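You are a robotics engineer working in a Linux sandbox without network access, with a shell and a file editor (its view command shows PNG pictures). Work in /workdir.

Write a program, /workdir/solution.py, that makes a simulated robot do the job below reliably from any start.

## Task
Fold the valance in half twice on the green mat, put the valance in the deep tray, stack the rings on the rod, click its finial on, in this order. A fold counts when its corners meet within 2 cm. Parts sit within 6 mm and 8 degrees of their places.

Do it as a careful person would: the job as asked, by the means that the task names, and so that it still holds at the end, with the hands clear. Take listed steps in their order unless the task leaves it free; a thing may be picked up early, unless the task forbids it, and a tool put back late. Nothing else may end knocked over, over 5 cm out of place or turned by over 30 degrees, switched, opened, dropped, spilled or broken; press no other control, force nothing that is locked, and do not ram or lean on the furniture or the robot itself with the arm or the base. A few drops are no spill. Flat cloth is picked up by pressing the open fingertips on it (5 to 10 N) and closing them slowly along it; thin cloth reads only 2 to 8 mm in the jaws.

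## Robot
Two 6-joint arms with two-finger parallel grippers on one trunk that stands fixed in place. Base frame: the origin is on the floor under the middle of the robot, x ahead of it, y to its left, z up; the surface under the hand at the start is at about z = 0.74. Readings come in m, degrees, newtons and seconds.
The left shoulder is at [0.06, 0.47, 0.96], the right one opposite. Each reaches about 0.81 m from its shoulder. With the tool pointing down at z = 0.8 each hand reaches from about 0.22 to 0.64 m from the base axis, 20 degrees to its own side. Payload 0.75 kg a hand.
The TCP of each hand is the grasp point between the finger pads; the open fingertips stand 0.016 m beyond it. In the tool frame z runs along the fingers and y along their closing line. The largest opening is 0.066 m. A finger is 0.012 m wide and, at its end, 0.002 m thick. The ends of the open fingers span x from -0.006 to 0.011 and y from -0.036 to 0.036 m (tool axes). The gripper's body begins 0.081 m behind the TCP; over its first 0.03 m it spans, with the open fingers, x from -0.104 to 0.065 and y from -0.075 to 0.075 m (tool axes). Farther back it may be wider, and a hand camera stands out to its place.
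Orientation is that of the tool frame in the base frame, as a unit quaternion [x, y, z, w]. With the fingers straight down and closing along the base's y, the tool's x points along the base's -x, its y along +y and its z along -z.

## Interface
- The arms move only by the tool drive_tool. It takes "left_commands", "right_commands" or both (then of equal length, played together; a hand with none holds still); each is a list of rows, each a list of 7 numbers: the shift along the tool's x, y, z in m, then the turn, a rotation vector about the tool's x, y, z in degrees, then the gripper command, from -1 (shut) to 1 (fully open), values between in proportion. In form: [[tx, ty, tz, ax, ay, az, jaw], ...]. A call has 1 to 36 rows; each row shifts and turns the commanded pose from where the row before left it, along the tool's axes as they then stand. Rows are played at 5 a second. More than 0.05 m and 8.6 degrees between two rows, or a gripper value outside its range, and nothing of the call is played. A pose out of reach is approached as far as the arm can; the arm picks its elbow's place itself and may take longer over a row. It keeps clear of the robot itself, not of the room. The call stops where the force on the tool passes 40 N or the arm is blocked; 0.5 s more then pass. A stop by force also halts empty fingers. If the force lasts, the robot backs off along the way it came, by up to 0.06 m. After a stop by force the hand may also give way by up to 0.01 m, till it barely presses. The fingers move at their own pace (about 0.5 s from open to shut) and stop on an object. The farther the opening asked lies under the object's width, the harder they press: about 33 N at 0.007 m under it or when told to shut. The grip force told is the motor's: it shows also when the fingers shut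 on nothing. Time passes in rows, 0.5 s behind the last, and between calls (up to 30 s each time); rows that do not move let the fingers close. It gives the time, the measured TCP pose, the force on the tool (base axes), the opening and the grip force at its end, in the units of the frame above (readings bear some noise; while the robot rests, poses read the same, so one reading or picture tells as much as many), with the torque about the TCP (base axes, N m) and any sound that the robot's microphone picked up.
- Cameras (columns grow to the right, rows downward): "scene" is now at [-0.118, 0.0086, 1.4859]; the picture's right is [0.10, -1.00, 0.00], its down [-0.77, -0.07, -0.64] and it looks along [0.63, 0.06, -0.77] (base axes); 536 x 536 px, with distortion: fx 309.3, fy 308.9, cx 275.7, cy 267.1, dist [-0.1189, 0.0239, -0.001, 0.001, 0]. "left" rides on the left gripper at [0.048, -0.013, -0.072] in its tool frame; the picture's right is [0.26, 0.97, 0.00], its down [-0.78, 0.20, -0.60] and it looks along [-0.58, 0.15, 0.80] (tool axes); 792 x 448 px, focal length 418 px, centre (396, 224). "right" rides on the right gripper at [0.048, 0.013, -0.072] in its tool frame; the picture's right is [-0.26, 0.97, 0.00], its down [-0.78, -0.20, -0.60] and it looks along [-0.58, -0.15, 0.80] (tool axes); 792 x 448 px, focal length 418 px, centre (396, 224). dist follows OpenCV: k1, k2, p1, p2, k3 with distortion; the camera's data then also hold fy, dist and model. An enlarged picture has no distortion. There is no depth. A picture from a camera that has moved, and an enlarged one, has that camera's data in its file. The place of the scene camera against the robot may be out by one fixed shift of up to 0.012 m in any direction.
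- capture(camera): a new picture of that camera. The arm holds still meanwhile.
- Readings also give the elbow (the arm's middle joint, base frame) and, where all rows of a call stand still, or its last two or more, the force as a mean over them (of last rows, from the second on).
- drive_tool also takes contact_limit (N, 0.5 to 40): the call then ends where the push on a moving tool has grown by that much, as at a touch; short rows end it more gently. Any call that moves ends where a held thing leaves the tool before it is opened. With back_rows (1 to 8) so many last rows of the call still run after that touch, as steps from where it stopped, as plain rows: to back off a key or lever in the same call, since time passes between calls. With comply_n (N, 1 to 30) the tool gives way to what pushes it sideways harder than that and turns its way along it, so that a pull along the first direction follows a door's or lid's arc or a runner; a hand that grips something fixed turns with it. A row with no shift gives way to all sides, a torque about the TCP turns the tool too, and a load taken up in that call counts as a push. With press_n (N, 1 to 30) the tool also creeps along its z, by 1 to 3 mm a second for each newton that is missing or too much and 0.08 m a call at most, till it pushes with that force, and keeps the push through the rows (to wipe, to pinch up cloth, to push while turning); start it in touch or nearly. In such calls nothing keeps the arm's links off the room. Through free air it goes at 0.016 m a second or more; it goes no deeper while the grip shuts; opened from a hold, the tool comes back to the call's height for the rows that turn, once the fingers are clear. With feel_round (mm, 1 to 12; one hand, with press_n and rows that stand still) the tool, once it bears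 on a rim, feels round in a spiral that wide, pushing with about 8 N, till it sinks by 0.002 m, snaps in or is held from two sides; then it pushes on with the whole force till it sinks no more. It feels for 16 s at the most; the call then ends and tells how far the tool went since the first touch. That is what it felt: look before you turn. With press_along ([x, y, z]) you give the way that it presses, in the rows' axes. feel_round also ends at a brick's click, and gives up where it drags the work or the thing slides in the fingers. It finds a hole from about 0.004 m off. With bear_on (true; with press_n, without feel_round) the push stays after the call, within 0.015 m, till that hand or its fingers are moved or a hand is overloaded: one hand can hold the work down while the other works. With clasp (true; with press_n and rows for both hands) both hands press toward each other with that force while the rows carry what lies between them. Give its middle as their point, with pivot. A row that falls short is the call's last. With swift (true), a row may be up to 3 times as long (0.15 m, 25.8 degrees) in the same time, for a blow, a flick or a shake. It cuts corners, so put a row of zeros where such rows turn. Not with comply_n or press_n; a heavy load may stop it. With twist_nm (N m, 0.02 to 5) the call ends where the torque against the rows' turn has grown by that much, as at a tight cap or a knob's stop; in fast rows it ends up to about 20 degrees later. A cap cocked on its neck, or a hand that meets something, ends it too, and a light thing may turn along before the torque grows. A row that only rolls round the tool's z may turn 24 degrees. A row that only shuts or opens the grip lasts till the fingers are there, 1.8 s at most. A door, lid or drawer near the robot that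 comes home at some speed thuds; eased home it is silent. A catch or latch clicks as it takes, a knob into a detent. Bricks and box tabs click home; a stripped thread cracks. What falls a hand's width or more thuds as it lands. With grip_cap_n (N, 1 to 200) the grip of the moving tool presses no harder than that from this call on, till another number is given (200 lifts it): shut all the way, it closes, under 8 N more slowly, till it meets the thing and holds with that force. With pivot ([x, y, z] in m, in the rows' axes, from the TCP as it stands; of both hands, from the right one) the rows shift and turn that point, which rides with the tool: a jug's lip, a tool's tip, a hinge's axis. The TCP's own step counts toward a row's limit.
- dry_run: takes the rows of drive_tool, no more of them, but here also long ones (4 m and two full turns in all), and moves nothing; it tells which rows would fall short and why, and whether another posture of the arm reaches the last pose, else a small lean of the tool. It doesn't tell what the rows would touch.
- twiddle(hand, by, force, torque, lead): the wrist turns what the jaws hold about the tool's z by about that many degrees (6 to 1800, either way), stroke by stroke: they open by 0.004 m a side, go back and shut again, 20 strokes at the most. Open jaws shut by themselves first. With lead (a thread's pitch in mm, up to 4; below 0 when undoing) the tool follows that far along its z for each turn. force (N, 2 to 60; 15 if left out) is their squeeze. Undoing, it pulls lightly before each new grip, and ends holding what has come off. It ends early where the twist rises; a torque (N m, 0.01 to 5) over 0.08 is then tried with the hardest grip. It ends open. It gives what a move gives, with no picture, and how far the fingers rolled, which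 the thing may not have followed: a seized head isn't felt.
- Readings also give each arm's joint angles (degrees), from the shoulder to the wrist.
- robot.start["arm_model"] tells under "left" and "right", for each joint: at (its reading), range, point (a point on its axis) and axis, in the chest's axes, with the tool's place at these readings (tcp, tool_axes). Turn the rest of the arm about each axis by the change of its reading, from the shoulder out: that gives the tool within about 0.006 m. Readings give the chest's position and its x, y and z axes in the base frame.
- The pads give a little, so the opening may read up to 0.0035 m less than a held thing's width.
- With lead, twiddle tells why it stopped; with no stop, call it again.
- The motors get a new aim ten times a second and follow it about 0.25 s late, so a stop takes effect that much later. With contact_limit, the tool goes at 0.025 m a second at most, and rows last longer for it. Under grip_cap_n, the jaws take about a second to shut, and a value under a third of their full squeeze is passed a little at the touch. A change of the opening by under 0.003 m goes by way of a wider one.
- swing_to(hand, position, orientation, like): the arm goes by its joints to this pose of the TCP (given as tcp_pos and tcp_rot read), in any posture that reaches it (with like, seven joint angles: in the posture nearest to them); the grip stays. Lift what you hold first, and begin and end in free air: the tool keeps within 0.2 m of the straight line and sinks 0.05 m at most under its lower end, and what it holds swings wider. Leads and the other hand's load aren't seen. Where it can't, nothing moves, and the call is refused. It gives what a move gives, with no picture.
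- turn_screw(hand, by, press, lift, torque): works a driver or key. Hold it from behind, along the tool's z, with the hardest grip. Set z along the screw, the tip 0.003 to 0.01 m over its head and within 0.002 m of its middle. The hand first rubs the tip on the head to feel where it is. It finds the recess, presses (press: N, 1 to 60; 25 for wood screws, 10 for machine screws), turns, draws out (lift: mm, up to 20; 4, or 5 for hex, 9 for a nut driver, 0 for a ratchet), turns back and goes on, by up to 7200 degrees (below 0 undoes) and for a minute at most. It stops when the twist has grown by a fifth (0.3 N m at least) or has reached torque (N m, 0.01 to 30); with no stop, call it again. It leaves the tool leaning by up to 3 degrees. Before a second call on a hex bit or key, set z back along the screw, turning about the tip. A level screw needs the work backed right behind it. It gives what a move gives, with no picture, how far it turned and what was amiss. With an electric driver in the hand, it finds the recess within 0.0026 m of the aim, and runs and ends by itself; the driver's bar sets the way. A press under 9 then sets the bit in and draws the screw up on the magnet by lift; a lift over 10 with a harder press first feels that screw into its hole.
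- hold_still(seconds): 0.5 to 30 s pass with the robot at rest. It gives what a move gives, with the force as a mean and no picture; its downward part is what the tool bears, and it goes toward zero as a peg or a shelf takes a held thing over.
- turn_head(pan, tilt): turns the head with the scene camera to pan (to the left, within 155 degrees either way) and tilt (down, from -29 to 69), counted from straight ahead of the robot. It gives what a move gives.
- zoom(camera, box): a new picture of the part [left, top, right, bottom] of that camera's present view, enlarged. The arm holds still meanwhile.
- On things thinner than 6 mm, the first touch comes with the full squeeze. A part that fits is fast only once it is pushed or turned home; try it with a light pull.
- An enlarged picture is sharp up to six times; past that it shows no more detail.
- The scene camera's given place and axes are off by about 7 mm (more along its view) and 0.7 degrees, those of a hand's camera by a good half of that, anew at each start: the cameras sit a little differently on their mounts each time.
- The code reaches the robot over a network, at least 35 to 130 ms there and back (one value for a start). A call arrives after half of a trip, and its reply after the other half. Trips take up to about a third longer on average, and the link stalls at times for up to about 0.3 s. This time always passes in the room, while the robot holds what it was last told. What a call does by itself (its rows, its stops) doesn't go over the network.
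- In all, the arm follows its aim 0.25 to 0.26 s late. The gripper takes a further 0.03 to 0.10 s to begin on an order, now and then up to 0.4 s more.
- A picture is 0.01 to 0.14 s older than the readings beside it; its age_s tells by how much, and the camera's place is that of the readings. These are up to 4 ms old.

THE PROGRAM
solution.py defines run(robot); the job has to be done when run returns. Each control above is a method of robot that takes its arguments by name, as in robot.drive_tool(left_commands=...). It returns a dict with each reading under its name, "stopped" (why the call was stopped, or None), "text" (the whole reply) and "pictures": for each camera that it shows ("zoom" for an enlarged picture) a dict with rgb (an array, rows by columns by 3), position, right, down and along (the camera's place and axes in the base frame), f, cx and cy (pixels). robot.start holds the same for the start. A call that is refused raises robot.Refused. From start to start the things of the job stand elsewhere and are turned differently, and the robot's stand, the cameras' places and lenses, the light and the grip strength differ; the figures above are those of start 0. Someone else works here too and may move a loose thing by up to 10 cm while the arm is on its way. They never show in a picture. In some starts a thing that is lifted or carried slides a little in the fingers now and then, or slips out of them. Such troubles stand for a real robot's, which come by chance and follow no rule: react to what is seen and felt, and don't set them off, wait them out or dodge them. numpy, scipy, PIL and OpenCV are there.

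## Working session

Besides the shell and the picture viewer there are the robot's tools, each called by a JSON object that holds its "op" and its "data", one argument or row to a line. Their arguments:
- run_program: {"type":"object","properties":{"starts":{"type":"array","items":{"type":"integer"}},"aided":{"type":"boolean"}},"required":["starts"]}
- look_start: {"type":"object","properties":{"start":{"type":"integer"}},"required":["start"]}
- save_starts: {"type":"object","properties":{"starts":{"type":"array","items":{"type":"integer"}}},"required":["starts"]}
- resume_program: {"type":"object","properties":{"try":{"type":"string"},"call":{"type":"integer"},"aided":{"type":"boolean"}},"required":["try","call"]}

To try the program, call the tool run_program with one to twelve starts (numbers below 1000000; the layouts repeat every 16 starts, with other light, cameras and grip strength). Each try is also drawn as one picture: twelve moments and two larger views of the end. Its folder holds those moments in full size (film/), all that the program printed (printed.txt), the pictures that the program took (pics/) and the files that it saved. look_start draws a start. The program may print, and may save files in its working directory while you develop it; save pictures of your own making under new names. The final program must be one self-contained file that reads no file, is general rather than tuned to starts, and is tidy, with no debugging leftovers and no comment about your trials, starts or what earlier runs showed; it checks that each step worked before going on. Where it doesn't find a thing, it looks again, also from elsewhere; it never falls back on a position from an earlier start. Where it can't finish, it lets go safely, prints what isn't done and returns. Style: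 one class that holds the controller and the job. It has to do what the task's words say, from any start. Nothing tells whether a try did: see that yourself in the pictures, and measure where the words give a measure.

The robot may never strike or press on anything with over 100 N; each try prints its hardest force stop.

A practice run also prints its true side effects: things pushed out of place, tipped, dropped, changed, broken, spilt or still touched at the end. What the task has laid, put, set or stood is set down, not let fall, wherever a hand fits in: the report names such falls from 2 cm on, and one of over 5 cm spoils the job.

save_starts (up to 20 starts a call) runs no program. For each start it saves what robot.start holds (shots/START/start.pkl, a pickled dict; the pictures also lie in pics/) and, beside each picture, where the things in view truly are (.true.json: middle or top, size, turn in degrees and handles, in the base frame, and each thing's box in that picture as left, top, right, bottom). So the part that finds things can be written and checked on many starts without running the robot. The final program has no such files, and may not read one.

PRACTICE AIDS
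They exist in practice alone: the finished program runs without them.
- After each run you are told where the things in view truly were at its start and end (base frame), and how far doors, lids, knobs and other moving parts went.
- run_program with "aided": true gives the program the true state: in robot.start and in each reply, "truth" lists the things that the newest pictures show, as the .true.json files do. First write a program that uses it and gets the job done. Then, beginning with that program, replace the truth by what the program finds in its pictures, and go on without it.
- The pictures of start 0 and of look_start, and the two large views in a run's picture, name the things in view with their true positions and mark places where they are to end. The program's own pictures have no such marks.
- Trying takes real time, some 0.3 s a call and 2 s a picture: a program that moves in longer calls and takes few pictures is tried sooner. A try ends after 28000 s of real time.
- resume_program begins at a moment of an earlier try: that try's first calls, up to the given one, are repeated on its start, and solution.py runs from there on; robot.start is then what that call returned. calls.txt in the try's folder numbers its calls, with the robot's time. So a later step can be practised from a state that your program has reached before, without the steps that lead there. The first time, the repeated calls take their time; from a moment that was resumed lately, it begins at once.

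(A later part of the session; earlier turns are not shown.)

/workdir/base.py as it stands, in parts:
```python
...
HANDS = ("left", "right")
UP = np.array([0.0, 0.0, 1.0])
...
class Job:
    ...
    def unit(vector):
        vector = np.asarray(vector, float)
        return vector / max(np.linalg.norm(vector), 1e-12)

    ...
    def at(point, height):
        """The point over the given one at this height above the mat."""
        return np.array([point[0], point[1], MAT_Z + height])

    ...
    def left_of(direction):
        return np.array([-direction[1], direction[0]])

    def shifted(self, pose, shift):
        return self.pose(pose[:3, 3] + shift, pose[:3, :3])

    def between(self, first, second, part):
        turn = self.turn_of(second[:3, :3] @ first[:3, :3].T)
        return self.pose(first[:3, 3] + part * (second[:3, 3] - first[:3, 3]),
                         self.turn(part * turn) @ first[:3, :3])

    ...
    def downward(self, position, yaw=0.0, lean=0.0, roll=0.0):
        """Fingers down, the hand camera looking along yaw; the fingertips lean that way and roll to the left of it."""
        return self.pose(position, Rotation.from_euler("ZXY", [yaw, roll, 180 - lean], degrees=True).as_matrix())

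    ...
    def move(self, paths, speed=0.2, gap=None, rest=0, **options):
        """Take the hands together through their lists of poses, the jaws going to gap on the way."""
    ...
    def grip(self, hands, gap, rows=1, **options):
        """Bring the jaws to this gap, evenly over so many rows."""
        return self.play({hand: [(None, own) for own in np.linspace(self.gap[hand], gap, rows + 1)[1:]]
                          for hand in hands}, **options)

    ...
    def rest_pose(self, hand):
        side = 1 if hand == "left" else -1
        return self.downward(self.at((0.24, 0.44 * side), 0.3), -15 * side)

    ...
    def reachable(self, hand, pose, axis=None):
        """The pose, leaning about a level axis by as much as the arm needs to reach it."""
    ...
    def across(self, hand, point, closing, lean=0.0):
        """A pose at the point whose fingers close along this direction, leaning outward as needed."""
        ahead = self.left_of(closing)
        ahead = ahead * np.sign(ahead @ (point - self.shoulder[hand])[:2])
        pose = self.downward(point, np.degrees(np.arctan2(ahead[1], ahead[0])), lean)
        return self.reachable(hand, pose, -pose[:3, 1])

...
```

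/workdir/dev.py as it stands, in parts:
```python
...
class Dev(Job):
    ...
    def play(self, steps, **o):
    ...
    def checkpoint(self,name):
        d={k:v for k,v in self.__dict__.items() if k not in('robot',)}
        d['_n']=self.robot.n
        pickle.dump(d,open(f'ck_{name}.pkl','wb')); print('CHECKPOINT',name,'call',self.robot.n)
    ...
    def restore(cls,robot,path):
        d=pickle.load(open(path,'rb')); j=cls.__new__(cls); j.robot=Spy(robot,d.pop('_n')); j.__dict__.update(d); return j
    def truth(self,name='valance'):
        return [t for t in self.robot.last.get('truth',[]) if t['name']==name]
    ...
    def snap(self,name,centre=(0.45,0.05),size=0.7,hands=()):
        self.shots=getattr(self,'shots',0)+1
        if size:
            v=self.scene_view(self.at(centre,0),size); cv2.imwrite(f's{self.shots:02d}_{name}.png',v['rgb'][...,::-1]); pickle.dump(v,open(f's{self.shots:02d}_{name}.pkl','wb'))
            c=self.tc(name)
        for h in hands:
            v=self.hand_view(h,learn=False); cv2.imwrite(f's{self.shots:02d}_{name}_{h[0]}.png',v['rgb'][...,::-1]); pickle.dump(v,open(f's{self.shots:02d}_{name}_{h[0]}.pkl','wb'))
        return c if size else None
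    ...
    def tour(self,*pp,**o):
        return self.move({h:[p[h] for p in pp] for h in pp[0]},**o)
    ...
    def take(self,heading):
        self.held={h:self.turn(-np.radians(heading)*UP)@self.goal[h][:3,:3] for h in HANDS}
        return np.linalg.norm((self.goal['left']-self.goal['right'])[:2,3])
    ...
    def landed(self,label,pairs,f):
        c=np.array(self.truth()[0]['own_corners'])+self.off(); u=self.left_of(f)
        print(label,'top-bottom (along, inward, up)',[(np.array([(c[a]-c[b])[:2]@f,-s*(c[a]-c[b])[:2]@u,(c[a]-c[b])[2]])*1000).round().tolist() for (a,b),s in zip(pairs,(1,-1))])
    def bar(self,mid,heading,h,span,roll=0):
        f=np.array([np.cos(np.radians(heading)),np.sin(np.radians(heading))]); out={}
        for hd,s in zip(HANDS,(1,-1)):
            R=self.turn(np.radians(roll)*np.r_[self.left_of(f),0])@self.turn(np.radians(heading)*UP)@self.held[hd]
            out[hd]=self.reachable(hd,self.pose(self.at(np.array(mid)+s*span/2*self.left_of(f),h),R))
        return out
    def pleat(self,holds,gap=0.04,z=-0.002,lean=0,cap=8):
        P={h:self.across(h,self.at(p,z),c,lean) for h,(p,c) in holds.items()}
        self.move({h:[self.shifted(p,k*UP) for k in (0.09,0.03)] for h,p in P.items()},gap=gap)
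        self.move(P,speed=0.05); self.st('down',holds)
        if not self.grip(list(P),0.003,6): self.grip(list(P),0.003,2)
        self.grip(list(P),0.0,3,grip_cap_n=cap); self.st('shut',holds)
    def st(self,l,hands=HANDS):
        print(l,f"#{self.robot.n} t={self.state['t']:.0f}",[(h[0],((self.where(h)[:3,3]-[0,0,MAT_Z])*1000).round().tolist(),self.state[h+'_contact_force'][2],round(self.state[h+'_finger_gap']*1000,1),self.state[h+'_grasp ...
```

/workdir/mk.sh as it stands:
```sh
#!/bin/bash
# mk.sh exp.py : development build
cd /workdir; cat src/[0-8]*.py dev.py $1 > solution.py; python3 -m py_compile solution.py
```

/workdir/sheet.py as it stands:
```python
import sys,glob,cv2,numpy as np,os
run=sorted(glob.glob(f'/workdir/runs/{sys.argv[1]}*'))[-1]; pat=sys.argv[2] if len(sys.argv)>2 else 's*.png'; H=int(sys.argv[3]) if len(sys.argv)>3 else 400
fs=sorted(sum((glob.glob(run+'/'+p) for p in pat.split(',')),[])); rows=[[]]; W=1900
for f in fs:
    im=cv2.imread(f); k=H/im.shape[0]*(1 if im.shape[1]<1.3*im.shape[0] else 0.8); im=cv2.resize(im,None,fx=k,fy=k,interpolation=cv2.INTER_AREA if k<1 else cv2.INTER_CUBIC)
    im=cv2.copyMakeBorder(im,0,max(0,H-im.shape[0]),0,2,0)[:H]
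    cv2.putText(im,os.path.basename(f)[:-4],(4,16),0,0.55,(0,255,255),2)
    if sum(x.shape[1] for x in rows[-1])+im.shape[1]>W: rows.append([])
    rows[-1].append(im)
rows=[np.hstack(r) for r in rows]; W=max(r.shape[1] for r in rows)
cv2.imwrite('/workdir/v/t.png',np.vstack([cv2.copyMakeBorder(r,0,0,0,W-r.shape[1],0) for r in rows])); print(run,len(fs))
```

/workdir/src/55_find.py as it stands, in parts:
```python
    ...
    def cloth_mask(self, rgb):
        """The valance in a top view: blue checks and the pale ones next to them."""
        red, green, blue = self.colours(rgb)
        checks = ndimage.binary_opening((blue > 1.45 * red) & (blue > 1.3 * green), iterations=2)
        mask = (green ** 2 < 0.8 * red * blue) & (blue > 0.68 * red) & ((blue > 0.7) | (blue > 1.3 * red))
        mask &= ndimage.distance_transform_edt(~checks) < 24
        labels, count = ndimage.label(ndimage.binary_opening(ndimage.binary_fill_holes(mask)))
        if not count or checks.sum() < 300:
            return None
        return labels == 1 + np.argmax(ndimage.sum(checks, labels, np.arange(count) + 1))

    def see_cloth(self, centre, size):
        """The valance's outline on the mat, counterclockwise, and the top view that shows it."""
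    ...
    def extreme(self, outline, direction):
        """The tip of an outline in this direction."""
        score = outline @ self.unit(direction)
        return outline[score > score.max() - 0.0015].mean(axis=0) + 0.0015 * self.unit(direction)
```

View /workdir/v/t.png

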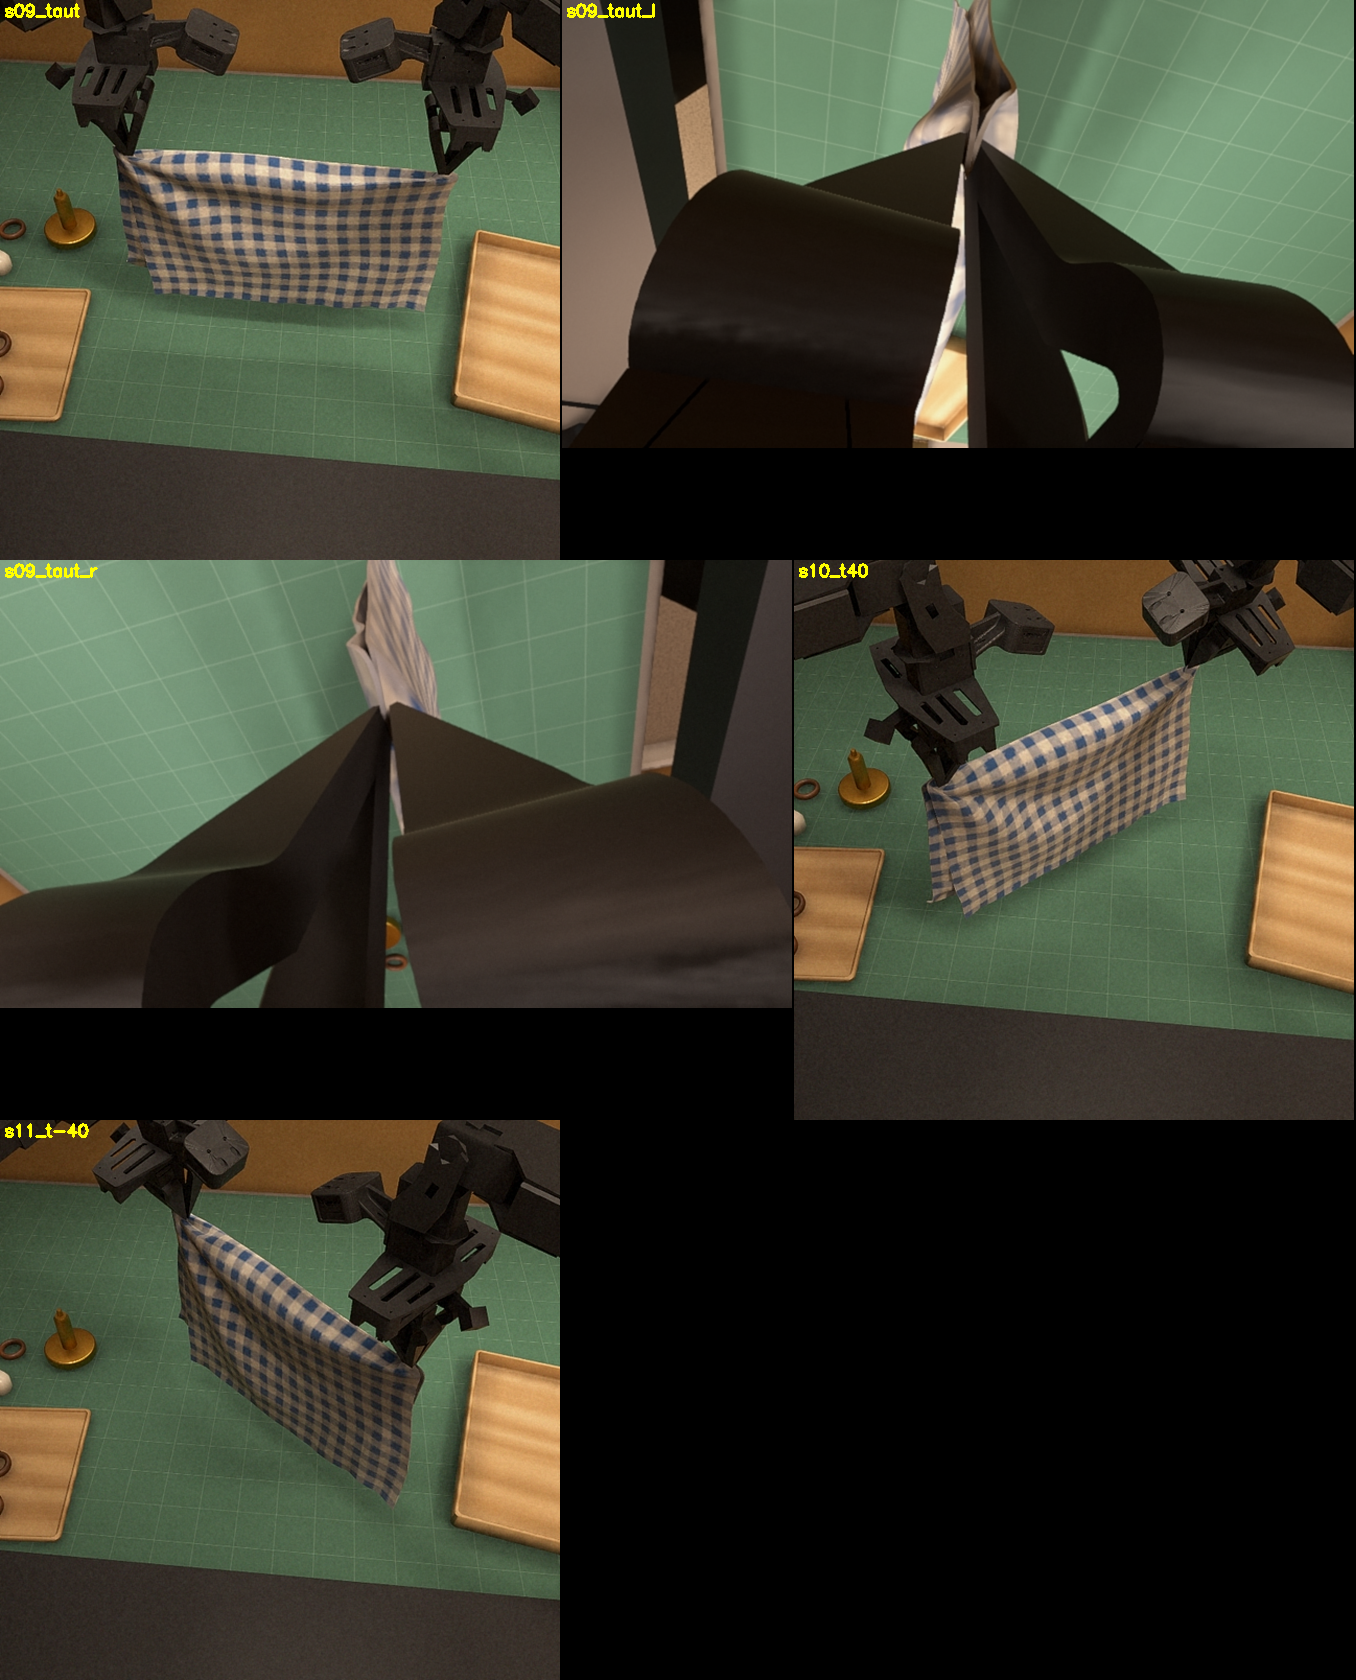

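```bash
cd /workdir && python3 - <<'EOF'
import re
s=open('dev.py').read()
s=s.replace("P={h:self.across(h,self.at(p,z),c,lean) for h,(p,c) in holds.items()}","P={h:self.across(h,self.at(p,z[h] if isinstance(z,dict) else z),c,lean) for h,(p,c) in holds.items()}")
open('dev.py','w').write(s)
EOF
cat > e15.py <<'EOF'
def run(robot):
    j=Dev.restore(robot,'/workdir/runs/007_start0/ck_cal.pkl'); j.verbose=False
    C,B=np.array([0.423,0.083]),np.array([0.329,-0.189])
    e,f=np.array([0.92,0.39]),np.array([-0.24,0.97])
    j.pleat({'left':(C+[0.032,-0.028],np.array([1.0,0])),'right':(B+0.028*e+0.024*f,f)},gap=0.036,z={'left':0.002,'right':-0.002})
    j.held={'left':j.downward((0,0,0),-90)[:3,:3],'right':j.downward((0,0,0),90)[:3,:3]}
    print(j.goal['right'])
    j.move({h:j.shifted(j.goal[h],0.08*UP) for h in HANDS},speed=0.12); j.st('lift')
    y=0.035; span=0.285
    j.tour(j.bar((0.40,y),-30,0.25,0.26),j.bar((0.30,y),0,0.48,0.275))
    j.tour(j.bar((0.215,y),0,0.50,span),speed=0.1,rest=5); j.st('hang'); j.snap('hang',(0.35,0.03),0.9)
    j.checkpoint('hang')
    j.tour(j.bar((0.235,y),0,0.46,span),j.bar((0.33,y),0,0.385,span),j.bar((0.55,y),0,0.17,span),j.bar((0.66,y),0,0.06,span),j.bar((0.70,y),0,0.02,span),speed=0.15)
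    j.st('laid'); j.snap('laid',(0.48,0.03),0.7); print(j.goal['left'],j.state['left_joint angles'],j.state['right_joint angles'])
    j.grip(HANDS,0.024,2)
    j.move({h:j.shifted(j.goal[h],[0.01,0,0.06]) for h in HANDS},speed=0.12)
    j.tour(j.bar((0.6,y),0,0.15,span),{h:j.rest_pose(h) for h in HANDS})
    j.snap('flat',(0.48,0.03),0.65)
    j.checkpoint('flat')
EOF
./mk.sh e15.py
```

```text
(no output)
```

{"op": "resume_program", "data": {
  "try": "007_start0",
  "call": 21,
  "aided": true
}}

```text
start 0: the program ran to its end; ended at 47 s after 14 calls; force stops 0; side effects: none; picture: runs/020_start0/film.png
truly, at the start (base frame, m): valance middle [0.434, 0.061, 0.746], its own corners [[0.379, 0.039, 0.742], [0.331, -0.185, 0.745], [0.425, 0.087, 0.754], [0.553, 0.305, 0.742]], 60% lying open; green mat top [0.612, 0.069, 0.74], turned -90.0 degrees; order tray top [0.427, -0.34, 0.745], turned -102.0 degrees; curtain ring rod middle [0.562, 0.37, 0.785], turned -88.0 degrees; curtain ring middle [0.291, 0.534, 0.745], turned 118.0 degrees; curtain ring middle [0.272, 0.398, 0.75], turned 27.0 degrees; curtain ring middle [0.337, 0.41, 0.75], turned -87.0 degrees; curtain ring middle [0.424, 0.552, 0.745], turned 167.0 degrees; curtain ring middle [0.554, 0.462, 0.745], turned -69.0 degrees; ball finial middle [0.478, 0.454, 0.755], turned -60.0 degrees; curtain ring tray middle [0.337, 0.375, 0.744], turned -87.0 degrees; deep tray middle [0.427, -0.34, 0.755], turned -102.0 degrees
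truly, at the end (base frame, m): valance middle [0.519, 0.043, 0.742], its own corners [[0.272, -0.123, 0.742], [0.749, -0.125, 0.745], [0.682, 0.206, 0.741], [0.297, 0.223, 0.742]], 91% lying open; green mat top [0.612, 0.069, 0.74], turned -90.0 degrees; order tray top [0.427, -0.34, 0.745], turned -102.0 degrees; curtain ring rod middle [0.562, 0.37, 0.785], turned -88.0 degrees; curtain ring middle [0.291, 0.534, 0.745], turned 118.0 degrees; curtain ring middle [0.272, 0.398, 0.75], turned 27.0 degrees; curtain ring middle [0.337, 0.41, 0.75], turned -87.0 degrees; curtain ring middle [0.424, 0.552, 0.745], turned 167.0 degrees; curtain ring middle [0.554, 0.462, 0.745], turned -69.0 degrees; ball finial middle [0.478, 0.454, 0.755], turned -60.0 degrees; curtain ring tray middle [0.337, 0.375, 0.744], turned -87.0 degrees; bobbin case middle [0.35, -0.57, 0.747], turned -90.0 degrees; hem guide middle [0.275, -0.614, 0.748], turned -90.0 degrees; deep tray middle [0.427, -0.34, 0.755], turned -102.0 degrees; wound bobbin middle [0.35, -0.64, 0.746], turned -90.0 degrees; bobbin cover middle [0.445, -0.575, 0.758], turned -90.0 degrees
down #23 t=22 [('l', [455.0, 56.0, 1.0], 3.4, 35.9, 0.0), ('r', [349.0, -155.0, 0.0], 10.7, 35.9, 0.1)]
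shut #25 t=26 [('l', [456.0, 56.0, 1.0], 3.4, 2.4, 7.8), ('r', [349.0, -154.0, 0.0], 9.9, 2.7, 8.0)]
[[-1.  -0.2  0.   0.3]
 [-0.2  1.   0.  -0.2]
 [-0.  -0.  -1.   0.7]
 [ 0.   0.   0.   1. ]]
lift #26 t=28 [('l', [456.0, 54.0, 80.0], -0.7, 2.4, 7.3), ('r', [351.0, -155.0, 76.0], -1.0, 2.4, 8.4)]
hang #28 t=34 [('l', [214.0, 177.0, 501.0], -0.3, 2.4, 8.0), ('r', [214.0, -107.0, 500.0], -1.0, 2.4, 7.6)]
TRUTH hang [[217, -119, 66], [231, -124, 483], [203, 208, 493], [209, 210, 86]] top 1.259 open 0.07 
CHECKPOINT hang call 29
laid #30 t=40 [('l', [701.0, 175.0, 23.0], 1.5, 2.4, 8.0), ('r', [699.0, -105.0, 22.0], 0.3, 2.4, 7.8)]
TRUTH laid [[270, -127, 2], [721, -123, 13], [698, 204, 9], [295, 219, 2]] top 0.785 open 0.87 
[[ 0.1  0.8  0.5  0.7]
 [ 1.   0.1 -0.2  0.2]
 [-0.2  0.5 -0.8  0.8]
 [ 0.   0.   0.   1. ]] [26.2, 64.5, 0.0, 44.7, -5.1, 34.3, -62.0] [29.3, 68.4, 0.0, 42.2, 2.2, 21.7, -58.4]
TRUTH flat [[270, -127, 2], [747, -129, 5], [680, 202, 1], [295, 219, 2]] top 0.767 open 0.91 
CHECKPOINT flat call 35
```

```bash
cd /workdir && python3 sheet.py 020 's*.png' 620
```

```text
/workdir/runs/020_start0 3
```

View /workdir/v/t.png

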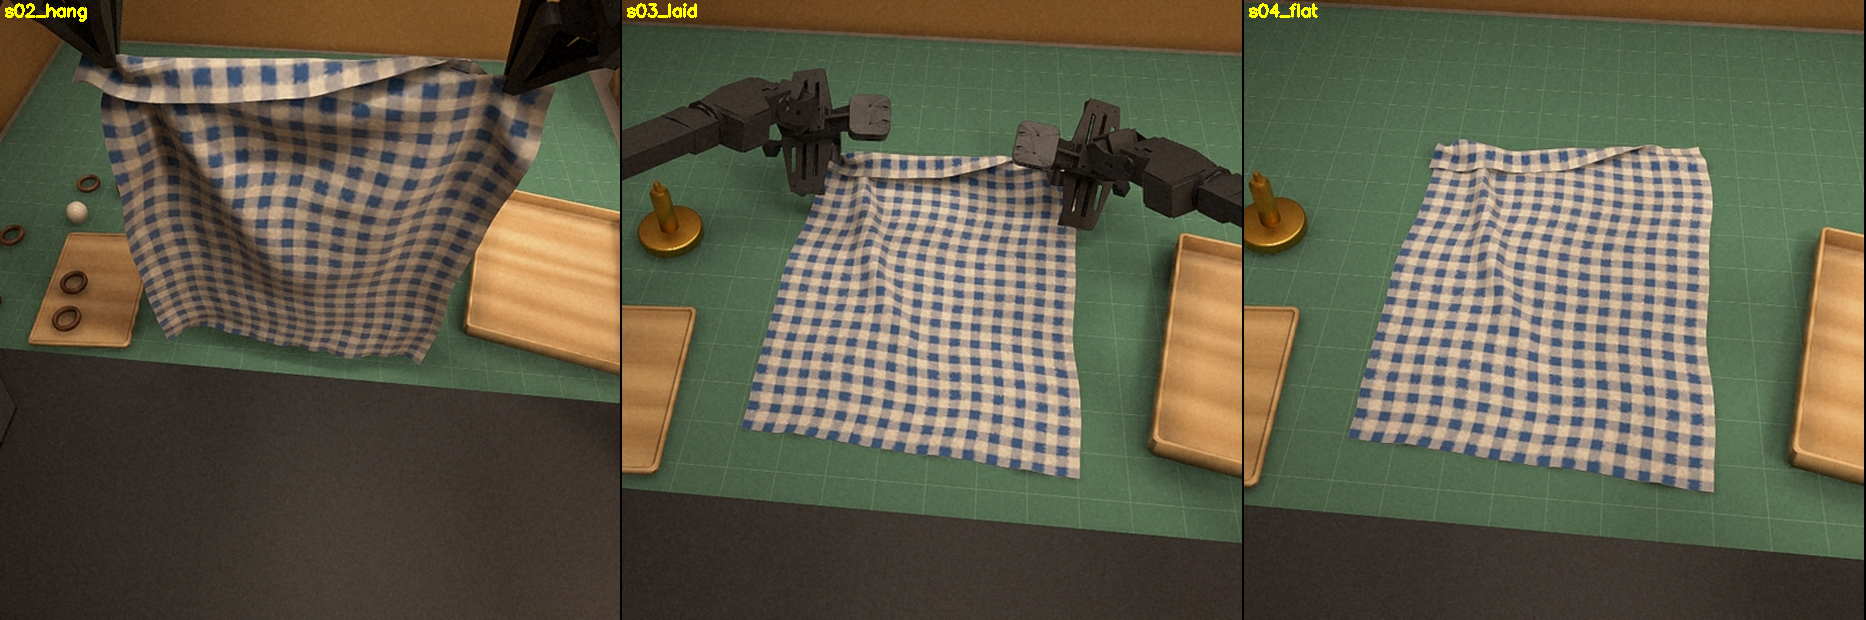

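```bash
cd /workdir && sed -i 's/(blue > 1.45 \* red) & (blue > 1.3 \* green)/(blue > 1.22 * red) \& (blue > 1.22 * green)/' src/55_find.py && cat >> dev.py <<'EOF'
    def along(self,o,corner,way,dist,inset):
        i=np.linalg.norm(o-corner,axis=1).argmin(); o=np.roll(o,-i,axis=0)
        if way<0: o=np.roll(o[::-1],1,axis=0)
        o=ndimage.gaussian_filter1d(o[:len(o)//2],8,axis=0,mode='nearest'); o[0]=corner
        s=np.r_[0,np.cumsum(np.linalg.norm(np.diff(o,axis=0),axis=1))]
        P=lambda d:np.array([np.interp(d,s,o[:,k]) for k in (0,1)])
        t=self.unit(P(dist+0.03)-P(dist-0.03))
        return P(dist)+way*inset*self.left_of(t),t
EOF
cat > e16.py <<'EOF'
def run(robot):
    j=Dev.restore(robot,'/workdir/runs/020_start0/ck_flat.pkl'); j.verbose=False
    k=j.see_cloth((0.5,0.04),0.65); o=k['outline']
    A,D=j.extreme(o,(-1,-1)),j.extreme(o,(-1,1)); print(A*1000,D*1000)
    H={'left':j.along(o,D,-1,0.2385,0.016),'right':j.along(o,A,1,0.2385,0.016)}; print([np.r_[v]*1000 for v in H.values()])
    j.pleat(H,gap=0.04)
    u=j.unit(H['left'][0]-H['right'][0]); hd=np.degrees(np.arctan2(-u[0],u[1]))
    span=j.take(hd)+0.004; y=0.035
    j.tour(j.bar((0.5,y),0,0.10,span),j.bar((0.45,y),0,0.27,span),speed=0.15)
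    j.st('lift'); j.snap('lift',(0.55,0.03),0.8,HANDS)
    j.tour(j.bar((0.225,y),0,0.25,span),speed=0.15,rest=4)
    j.tour(j.bar((0.24,y),0,0.225,span),j.bar((0.35,y),0,0.14,span),j.bar((0.45,y),0,0.045,span),j.bar((0.48,y),0,0.012,span),speed=0.12)
    j.grip(HANDS,0.024,2)
    j.tour(j.bar((0.515,y),0,0.02,span),j.bar((0.515,y),0,0.1,span),speed=0.1)
    j.move({h:j.rest_pose(h) for h in HANDS})
    j.snap('done',(0.42,0.03),0.5); j.landed('done',((3,2),(0,1)),np.array([1.,0]))
    j.checkpoint('fold1')
EOF
./mk.sh e16.py
```

```text
(no output)
```

{"op": "resume_program", "data": {
  "try": "020_start0",
  "call": 35,
  "aided": true
}}

```text
start 0: the program ran to its end; ended at 78 s after 15 calls; force stops 0; side effects: none; picture: runs/021_start0/film.png
truly, at the start (base frame, m): valance middle [0.434, 0.061, 0.746], its own corners [[0.379, 0.039, 0.742], [0.331, -0.185, 0.745], [0.425, 0.087, 0.754], [0.553, 0.305, 0.742]], 60% lying open; green mat top [0.612, 0.069, 0.74], turned -90.0 degrees; order tray top [0.427, -0.34, 0.745], turned -102.0 degrees; curtain ring rod middle [0.562, 0.37, 0.785], turned -88.0 degrees; curtain ring middle [0.291, 0.534, 0.745], turned 118.0 degrees; curtain ring middle [0.272, 0.398, 0.75], turned 27.0 degrees; curtain ring middle [0.337, 0.41, 0.75], turned -87.0 degrees; curtain ring middle [0.424, 0.552, 0.745], turned 167.0 degrees; curtain ring middle [0.554, 0.462, 0.745], turned -69.0 degrees; ball finial middle [0.478, 0.454, 0.755], turned -60.0 degrees; curtain ring tray middle [0.337, 0.375, 0.744], turned -87.0 degrees; deep tray middle [0.427, -0.34, 0.755], turned -102.0 degrees
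truly, at the end (base frame, m): valance middle [0.374, 0.036, 0.742], its own corners [[0.261, -0.147, 0.745], [0.263, -0.137, 0.741], [0.262, 0.219, 0.741], [0.26, 0.204, 0.743]], 51% lying open; green mat top [0.612, 0.069, 0.74], turned -90.0 degrees; order tray top [0.427, -0.34, 0.745], turned -102.0 degrees; curtain ring rod middle [0.562, 0.37, 0.785], turned -88.0 degrees; curtain ring middle [0.291, 0.534, 0.745], turned 118.0 degrees; curtain ring middle [0.272, 0.398, 0.75], turned 27.0 degrees; curtain ring middle [0.337, 0.41, 0.75], turned -87.0 degrees; curtain ring middle [0.424, 0.552, 0.745], turned 167.0 degrees; curtain ring middle [0.554, 0.462, 0.745], turned -69.0 degrees; ball finial middle [0.478, 0.454, 0.755], turned -60.0 degrees; curtain ring tray middle [0.337, 0.375, 0.744], turned -87.0 degrees; hem guide middle [0.275, -0.614, 0.748], turned -90.0 degrees; bobbin case middle [0.35, -0.57, 0.747], turned -90.0 degrees; deep tray middle [0.427, -0.34, 0.755], turned -102.0 degrees; wound bobbin middle [0.35, -0.64, 0.746], turned -90.0 degrees; bobbin cover middle [0.445, -0.575, 0.758], turned -90.0 degrees
[ 268.9 -128.1] [294.3 218.6]
[array([ 530.9,  197.5,  994.4, -106. ]), array([ 508.1, -117.5,  997. ,  -76.8])]
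down #38 t=52 [('l', [531.0, 198.0, 0.0], 7.0, 40.2, 0.0), ('r', [509.0, -117.0, 0.0], 6.3, 39.4, 0.4)]
shut #40 t=62 [('l', [534.0, 197.0, 0.0], 6.0, 2.7, 8.8), ('r', [511.0, -115.0, 0.0], 4.9, 2.4, 8.7)]
lift #41 t=65 [('l', [452.0, 192.0, 271.0], -1.4, 2.7, 8.7), ('r', [452.0, -125.0, 270.0], -0.6, 2.4, 8.7)]
TRUTH lift [[426, -148, 47], [459, -137, 49], [462, 212, 50], [430, 198, 49]] top 1.026 open 0.09 
TRUTH done [[259, -151, 5], [261, -141, 1], [260, 215, 1], [258, 200, 3]] top 0.754 open 0.51 
done top-bottom (along, inward, up) [[-2.0, 15.0, 2.0], [-2.0, -10.0, 4.0]]
CHECKPOINT fold1 call 50
```

```bash
cd /workdir && python3 sheet.py 021 's*.png' 500
```

```text
/workdir/runs/021_start0 4
```

View /workdir/v/t.png

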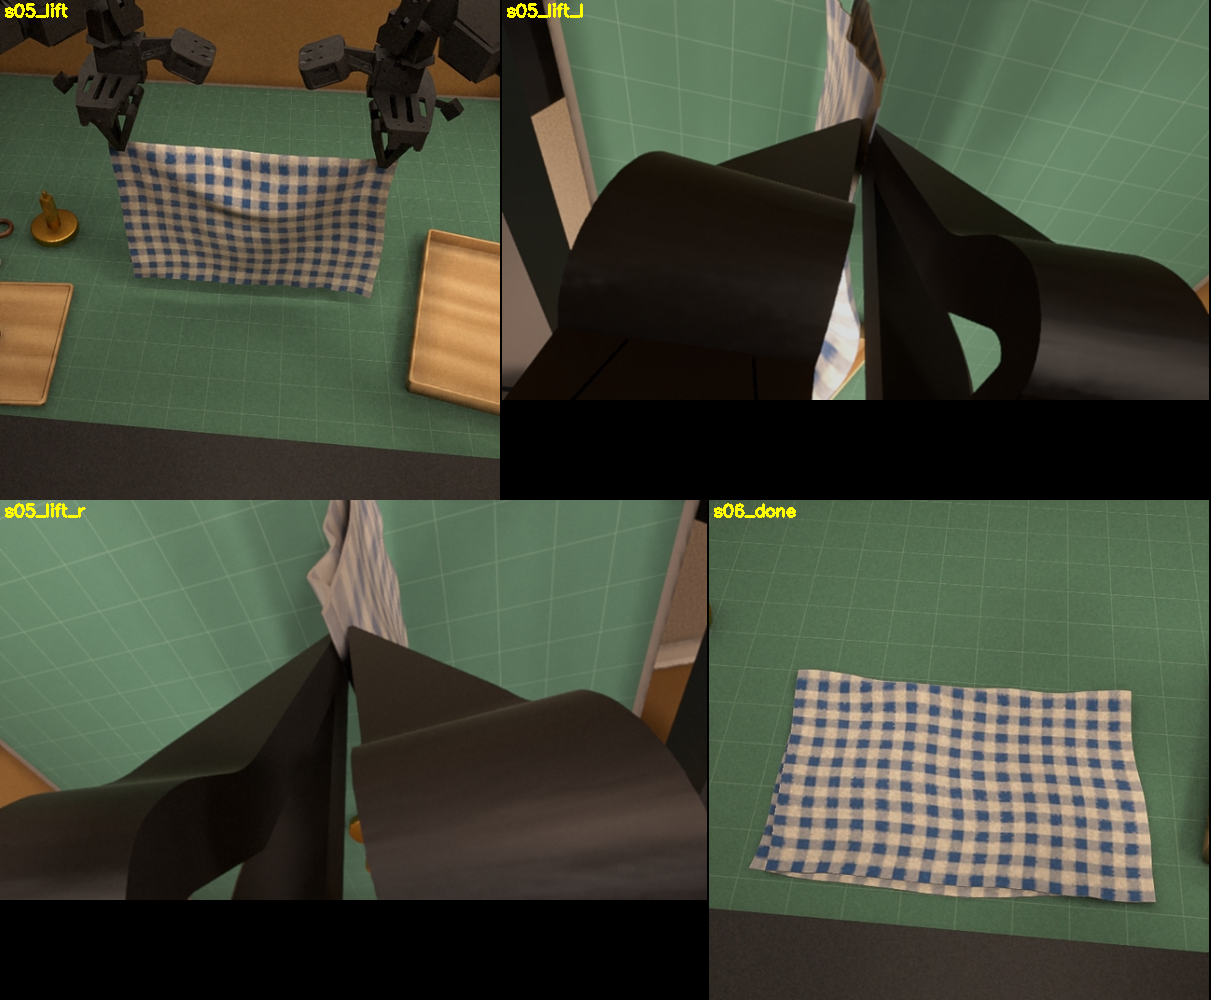

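```bash
cd /workdir && cat >> dev.py <<'EOF'
    def pleat2(self,P,gap=0.04,cap=8):
        self.move({h:[self.shifted(p,k*UP) for k in (0.09,0.03)] for h,p in P.items()},gap=gap)
        self.move(P,speed=0.05); self.st('down',P)
        if not self.grip(list(P),0.003,6): self.grip(list(P),0.003,2)
        self.grip(list(P),0.0,3,grip_cap_n=cap); self.st('shut',P)
    def spread(self):
        c=np.array(self.truth()[0]['own_corners']); print('SPREAD',[round(np.linalg.norm(c[a]-c[b])*1000) for a,b in((0,1),(2,3),(0,2),(0,3),(1,2),(1,3))])
EOF
cat > e17.py <<'EOF'
def run(robot):
    j=Dev.restore(robot,'/workdir/runs/021_start0/ck_fold1.pkl'); j.verbose=False
    k=j.see_cloth((0.4,0.04),0.55); o=k['outline']
    A,D,FL,FR=[j.extreme(o,d) for d in ((-1,-1),(-1,1),(1,1),(1,-1))]; print(np.r_[A,D,FL,FR]*1000)
    n,tn=j.along(o,A,-1,np.linalg.norm(A-D)/2,0.026); f,tf=j.along(o,FR,1,np.linalg.norm(FR-FL)/2,0.016); print(n*1000,f*1000)
    hd=np.degrees(np.arctan2(*(f-n)[::-1]))
    L=j.downward(j.at(f,-0.002),hd); R=j.downward(j.at(n,-0.002),hd+180)
    P={'left':j.reachable('left',L,-L[:3,1]),'right':R}
    j.move({'left':j.downward(j.at((0.45,0.2),0.15),0),'right':[j.downward(j.at((0.3,-0.1),0.15),120)][0]})
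    j.pleat2(P,gap=0.044)
    span=j.take(hd-90)+0.003; m=(f+n)/2
    j.tour(j.bar(m,hd-90,0.10,span),j.bar(m,-90,0.20,span),speed=0.12)
    j.st('lift'); j.snap('lift',(0.45,0.03),0.7,HANDS)
    x=m[0]+0.0
    j.tour(j.bar((x,0.13),-90,0.185,span),speed=0.12,rest=4); j.st('hang')
    j.checkpoint('hang')
    j.tour(j.bar((x,0.118),-90,0.16,span),j.bar((x,0.04),-90,0.10,span),j.bar((x,-0.02),-90,0.045,span),j.bar((x,-0.05),-90,0.014,span),speed=0.1)
    j.st('laid'); j.snap('laid',(0.4,0.03),0.5)
    j.grip(HANDS,0.028,2)
    j.tour(j.bar((x,-0.08),-90,0.025,span),j.bar((x,-0.08),-90,0.1,span),speed=0.1)
    j.move({'left':j.downward(j.at((0.45,0.25),0.15),0),'right':j.downward(j.at((0.3,-0.15),0.15),120)})
    j.move({h:j.rest_pose(h) for h in HANDS})
    j.snap('done',(0.4,0.03),0.4); j.spread()
    j.checkpoint('fold2')
EOF
./mk.sh e17.py
```

```text
(no output)
```

{"op": "resume_program", "data": {
  "try": "021_start0",
  "call": 50,
  "aided": true
}}

```text
start 0: the program ran to its end; ended at 109 s after 18 calls; force stops 0; side effects: none; picture: runs/022_start0/film.png
truly, at the start (base frame, m): valance middle [0.434, 0.061, 0.746], its own corners [[0.379, 0.039, 0.742], [0.331, -0.185, 0.745], [0.425, 0.087, 0.754], [0.553, 0.305, 0.742]], 60% lying open; green mat top [0.612, 0.069, 0.74], turned -90.0 degrees; order tray top [0.427, -0.34, 0.745], turned -102.0 degrees; curtain ring rod middle [0.562, 0.37, 0.785], turned -88.0 degrees; curtain ring middle [0.291, 0.534, 0.745], turned 118.0 degrees; curtain ring middle [0.272, 0.398, 0.75], turned 27.0 degrees; curtain ring middle [0.337, 0.41, 0.75], turned -87.0 degrees; curtain ring middle [0.424, 0.552, 0.745], turned 167.0 degrees; curtain ring middle [0.554, 0.462,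 0.745], turned -69.0 degrees; ball finial middle [0.478, 0.454, 0.755], turned -60.0 degrees; curtain ring tray middle [0.337, 0.375, 0.744], turned -87.0 degrees; deep tray middle [0.427, -0.34, 0.755], turned -102.0 degrees
truly, at the end (base frame, m): valance middle [0.412, 0.034, 0.755], its own corners [[0.265, 0.111, 0.741], [0.38, -0.016, 0.741], [0.406, 0.133, 0.741], [0.268, 0.11, 0.743]], 27% lying open; green mat top [0.612, 0.069, 0.74], turned -90.0 degrees; order tray top [0.427, -0.34, 0.745], turned -102.0 degrees; curtain ring rod middle [0.562, 0.37, 0.785], turned -88.0 degrees; curtain ring middle [0.291, 0.534, 0.745], turned 118.0 degrees; curtain ring middle [0.272, 0.398, 0.75], turned 27.0 degrees; curtain ring middle [0.337, 0.41, 0.75], turned -87.0 degrees; curtain ring middle [0.424, 0.552, 0.745], turned 167.0 degrees; curtain ring middle [0.554, 0.462, 0.745], turned -69.0 degrees; ball finial middle [0.478, 0.454, 0.755], turned -60.0 degrees; curtain ring tray middle [0.337, 0.375, 0.744], turned -87.0 degrees; hem guide middle [0.275, -0.614, 0.748], turned -90.0 degrees; bobbin case middle [0.35, -0.57, 0.747], turned -90.0 degrees; deep tray middle [0.427, -0.34, 0.755], turned -102.0 degrees; wound bobbin middle [0.35, -0.64, 0.746], turned -90.0 degrees; bobbin cover middle [0.445, -0.575, 0.758], turned -90.0 degrees
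[ 259.4 -152.6  258.4  214.6  500.1  214.1  503.1 -142.1]
[274.5  30.3] [475.6  34.9]
down #54 t=86 [('l', [477.0, 34.0, 2.0], 3.1, 43.7, 0.3), ('r', [274.0, 32.0, 2.0], 8.5, 43.5, 0.0)]
shut #56 t=92 [('l', [479.0, 33.0, 2.0], 2.0, 2.4, 8.5), ('r', [276.0, 34.0, 2.0], 9.3, 2.7, 8.4)]
lift #57 t=94 [('l', [478.0, 32.0, 200.0], -1.6, 2.4, 7.5), ('r', [275.0, 33.0, 192.0], -1.6, 2.7, 8.4)]
TRUTH lift [[263, 15, 29], [364, -55, 1], [383, 128, 1], [279, 23, 32]] top 0.951 open 0.17 
hang #61 t=97 [('l', [477.0, 131.0, 185.0], -0.4, 2.4, 7.7), ('r', [275.0, 131.0, 187.0], -0.2, 2.7, 8.2)]
CHECKPOINT hang call 61
laid #62 t=101 [('l', [478.0, -52.0, 16.0], 0.4, 2.4, 8.7), ('r', [273.0, -51.0, 11.0], -1.8, 2.7, 8.4)]
TRUTH laid [[263, 107, 1], [378, -21, 1], [404, 129, 1], [266, 106, 3]] top 0.795 open 0.26 
TRUTH done [[263, 107, 1], [378, -20, 1], [404, 129, 1], [266, 106, 3]] top 0.796 open 0.27 
SPREAD [171, 140, 143, 4, 151, 169]
CHECKPOINT fold2 call 68
```

```bash
cd /workdir && python3 sheet.py 022 's*.png' 500
```

```text
/workdir/runs/022_start0 5
```

View /workdir/v/t.png

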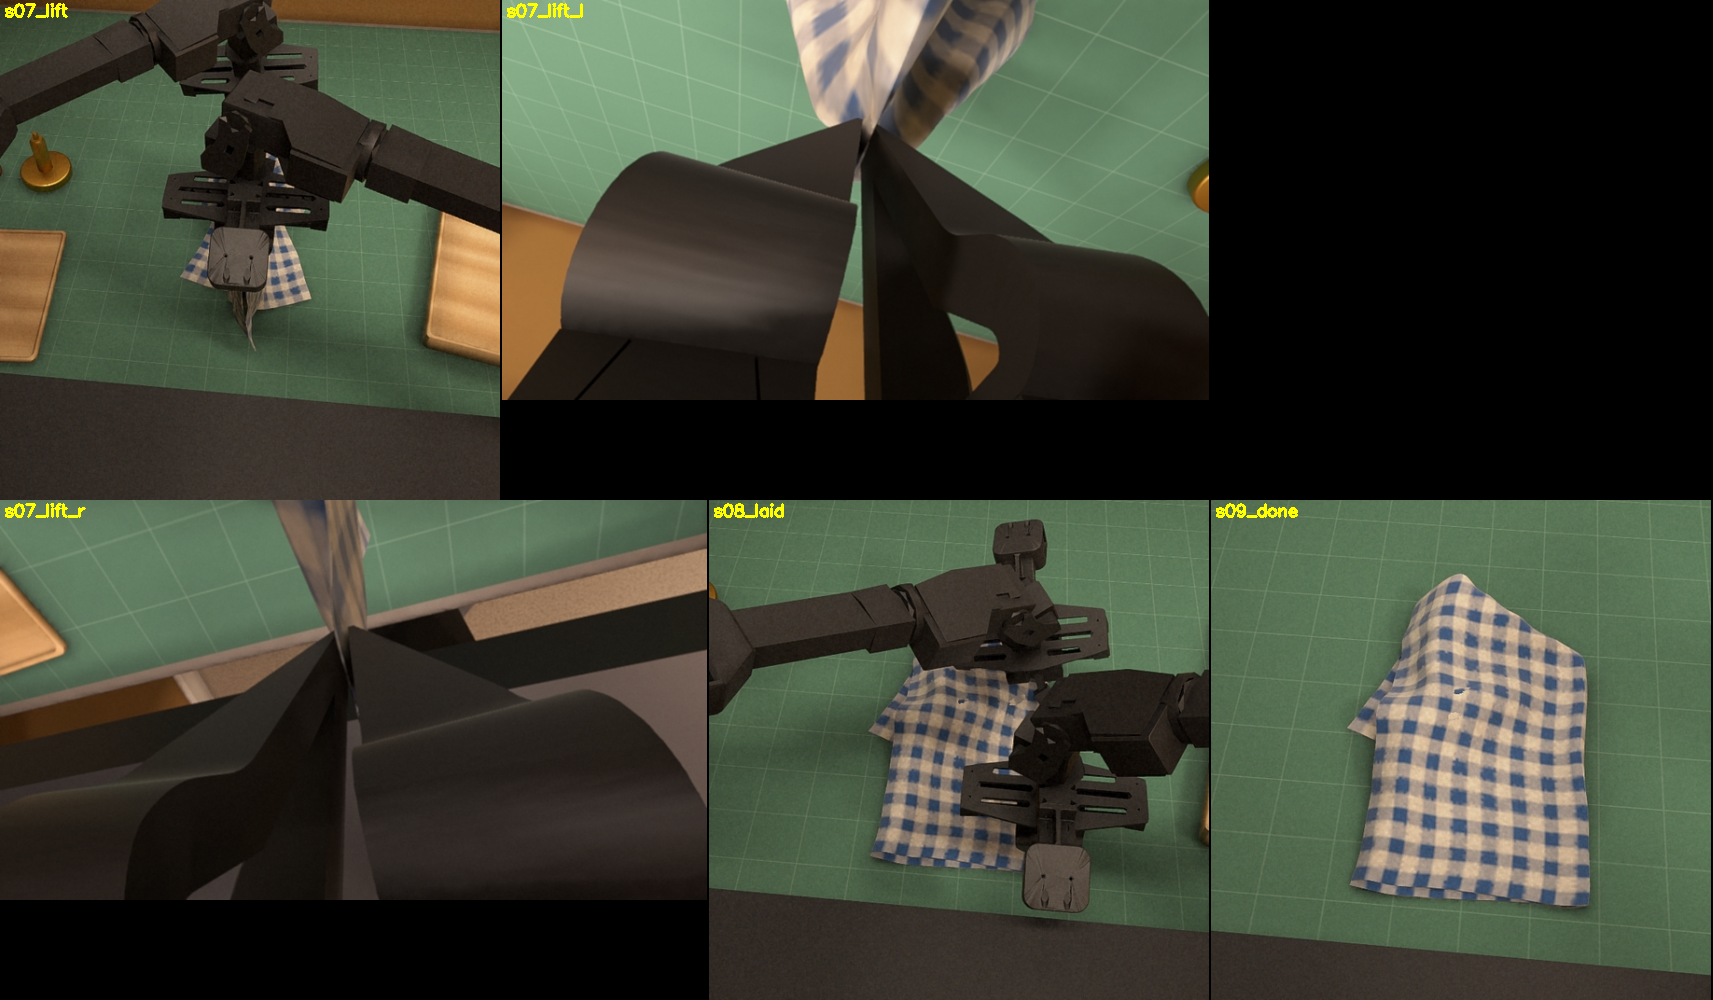

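```bash
cd /workdir && cat > e18.py <<'EOF'
def run(robot):
    j=Dev.restore(robot,'/workdir/runs/021_start0/ck_fold1.pkl'); j.verbose=False
    for n,V in enumerate(({'left':(0.28,0.16,-0.006,0.044),'right':(0.28,-0.10,-0.002,0.06)},{'left':(0.28,0.12,-0.010,0.044),'right':(0.28,-0.07,-0.006,0.06)})):
        P={h:j.downward(j.at(v[:2],v[2]),0) for h,v in V.items()}
        j.move({h:j.shifted(p,0.08*UP) for h,p in P.items()})
        j.play({h:[(j.between(j.goal[h],j.downward(j.at(V[h][:2],0.02)),k),V[h][3]) for k in (0.5,1,1)] for h in V})
        j.move(P,speed=0.05); j.st('down')
        if not j.grip(HANDS,0.012,8): j.grip(HANDS,0.012,2)
        j.snap(f'a{n}',(0,0),0,HANDS)
        if not j.grip(HANDS,0.003,2): j.grip(HANDS,0.003,2)
        j.grip(HANDS,0.0,3,grip_cap_n=8); j.st('shut')
        j.move({h:j.downward(j.at(V[h][:2],0.07)) for h in V},speed=0.1); j.st('lift')
        j.snap(f'b{n}',(0.3,0.03),0.5,HANDS)
        j.move({h:j.downward(j.at(V[h][:2],0.004)) for h in V},speed=0.1)
        j.grip(HANDS,0.044,4)
        j.move({h:j.downward(j.at(V[h][:2],0.07)) for h in V},speed=0.1)
EOF
./mk.sh e18.py
```

```text
(no output)
```

{"op": "resume_program", "data": {
  "try": "021_start0",
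  "call": 50,
  "aided": true
}}

```text
start 0: the program ran to its end; ended at 151 s after 32 calls; force stops 0; side effects: none; picture: runs/023_start0/film.png
truly, at the start (base frame, m): valance middle [0.434, 0.061, 0.746], its own corners [[0.379, 0.039, 0.742], [0.331, -0.185, 0.745], [0.425, 0.087, 0.754], [0.553, 0.305, 0.742]], 60% lying open; green mat top [0.612, 0.069, 0.74], turned -90.0 degrees; order tray top [0.427, -0.34, 0.745], turned -102.0 degrees; curtain ring rod middle [0.562, 0.37, 0.785], turned -88.0 degrees; curtain ring middle [0.291, 0.534, 0.745], turned 118.0 degrees; curtain ring middle [0.272, 0.398, 0.75], turned 27.0 degrees; curtain ring middle [0.337, 0.41, 0.75], turned -87.0 degrees; curtain ring middle [0.424, 0.552, 0.745], turned 167.0 degrees; curtain ring middle [0.554, 0.462, 0.745], turned -69.0 degrees; ball finial middle [0.478, 0.454, 0.755], turned -60.0 degrees; curtain ring tray middle [0.337, 0.375, 0.744], turned -87.0 degrees; deep tray middle [0.427, -0.34, 0.755], turned -102.0 degrees
truly, at the end (base frame, m): valance middle [0.35, 0.039, 0.746], its own corners [[0.264, -0.126, 0.744], [0.271, -0.061, 0.741], [0.261, 0.216, 0.741], [0.268, 0.123, 0.743]], 43% lying open; green mat top [0.612, 0.069, 0.74], turned -90.0 degrees; order tray top [0.427, -0.34, 0.745], turned -102.0 degrees; curtain ring middle [0.291, 0.534, 0.745], turned 118.0 degrees; curtain ring middle [0.272, 0.398, 0.75], turned 27.0 degrees; curtain ring middle [0.337, 0.41, 0.75], turned -87.0 degrees; curtain ring middle [0.424, 0.552, 0.745], turned 167.0 degrees; ball finial middle [0.478, 0.454, 0.755], turned -60.0 degrees; curtain ring tray middle [0.337, 0.375, 0.744], turned -87.0 degrees; deep tray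 middle [0.427, -0.34, 0.755], turned -102.0 degrees
down #53 t=84 [('l', [280.0, 161.0, 1.0], 20.7, 43.5, 0.1), ('r', [279.0, -100.0, 2.0], 11.7, 59.4, 0.0)]
#54 t=89 (18s) l n=8 at [283.7 155.    1.5] err [0. 0. 0.] [0. 0. 0.] F [0.3, -0.1, 4.5] gap 21.1 1.6  stopped in row 8 (right hand): the held thing left the tool; the commanded pose is now the measured one
#54 t=89 (18s) r n=8 at [282.3 -90.5   2.5] err [0. 0. 0.] [0. 0. 0.] F [-0.3, 1.3, 2.2] gap 15.1 0.4  stopped in row 8 (right hand): the held thing left the tool; the commanded pose is now the measured one
    TEXT ['stopped in row 8 (right hand): the held thing left the tool; the commanded pose is now the measured one']
#58 t=91 (4s) l n=2 at [283.6 152.8   2.4] err [0. 0. 0.] [0. 0. 0.] F [-0.5, -0.6, 1.7] gap 8.1 0.8  stopped in row 1 (right hand): the held thing left the tool; the commanded pose is now the measured one
#58 t=91 (4s) r n=2 at [281.4 -89.9   2.9] err [0. 0. 0.] [0. 0. 0.] F [-0.4, -0.2, 2.1] gap 9.5 3.2  stopped in row 1 (right hand): the held thing left the tool; the commanded pose is now the measured one
    TEXT ['stopped in row 1 (right hand): the held thing left the tool; the commanded pose is now the measured one']
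shut #60 t=94 [('l', [284.0, 151.0, 3.0], 0.2, 2.7, 8.8), ('r', [281.0, -88.0, 3.0], 2.0, 2.4, 8.0)]
lift #61 t=96 [('l', [283.0, 152.0, 78.0], -1.5, 2.7, 7.6), ('r', [282.0, -90.0, 83.0], -1.2, 2.4, 7.4)]
TRUTH b0 [[261, -95, 52], [258, -107, 1], [262, 215, 1], [262, 147, 48]] top 0.837 open 0.45 
down #70 t=118 [('l', [283.0, 116.0, 1.0], 13.7, 44.3, 1.1), ('r', [281.0, -66.0, 3.0], 2.0, 60.2, 0.3)]
shut #75 t=126 [('l', [287.0, 107.0, 1.0], 4.6, 2.4, 8.4), ('r', [281.0, -60.0, 3.0], 0.1, 4.3, 5.8)]
lift #76 t=127 [('l', [280.0, 109.0, 79.0], -1.3, 2.4, 7.9), ('r', [282.0, -58.0, 82.0], -1.3, 4.6, 5.2)]
TRUTH b1 [[247, -69, 44], [260, -53, 53], [259, 212, 1], [260, 127, 17]] top 0.845 open 0.41
```

```bash
cd /workdir && python3 sheet.py 023 's*.png' 420
```

```text
/workdir/runs/023_start0 10
```

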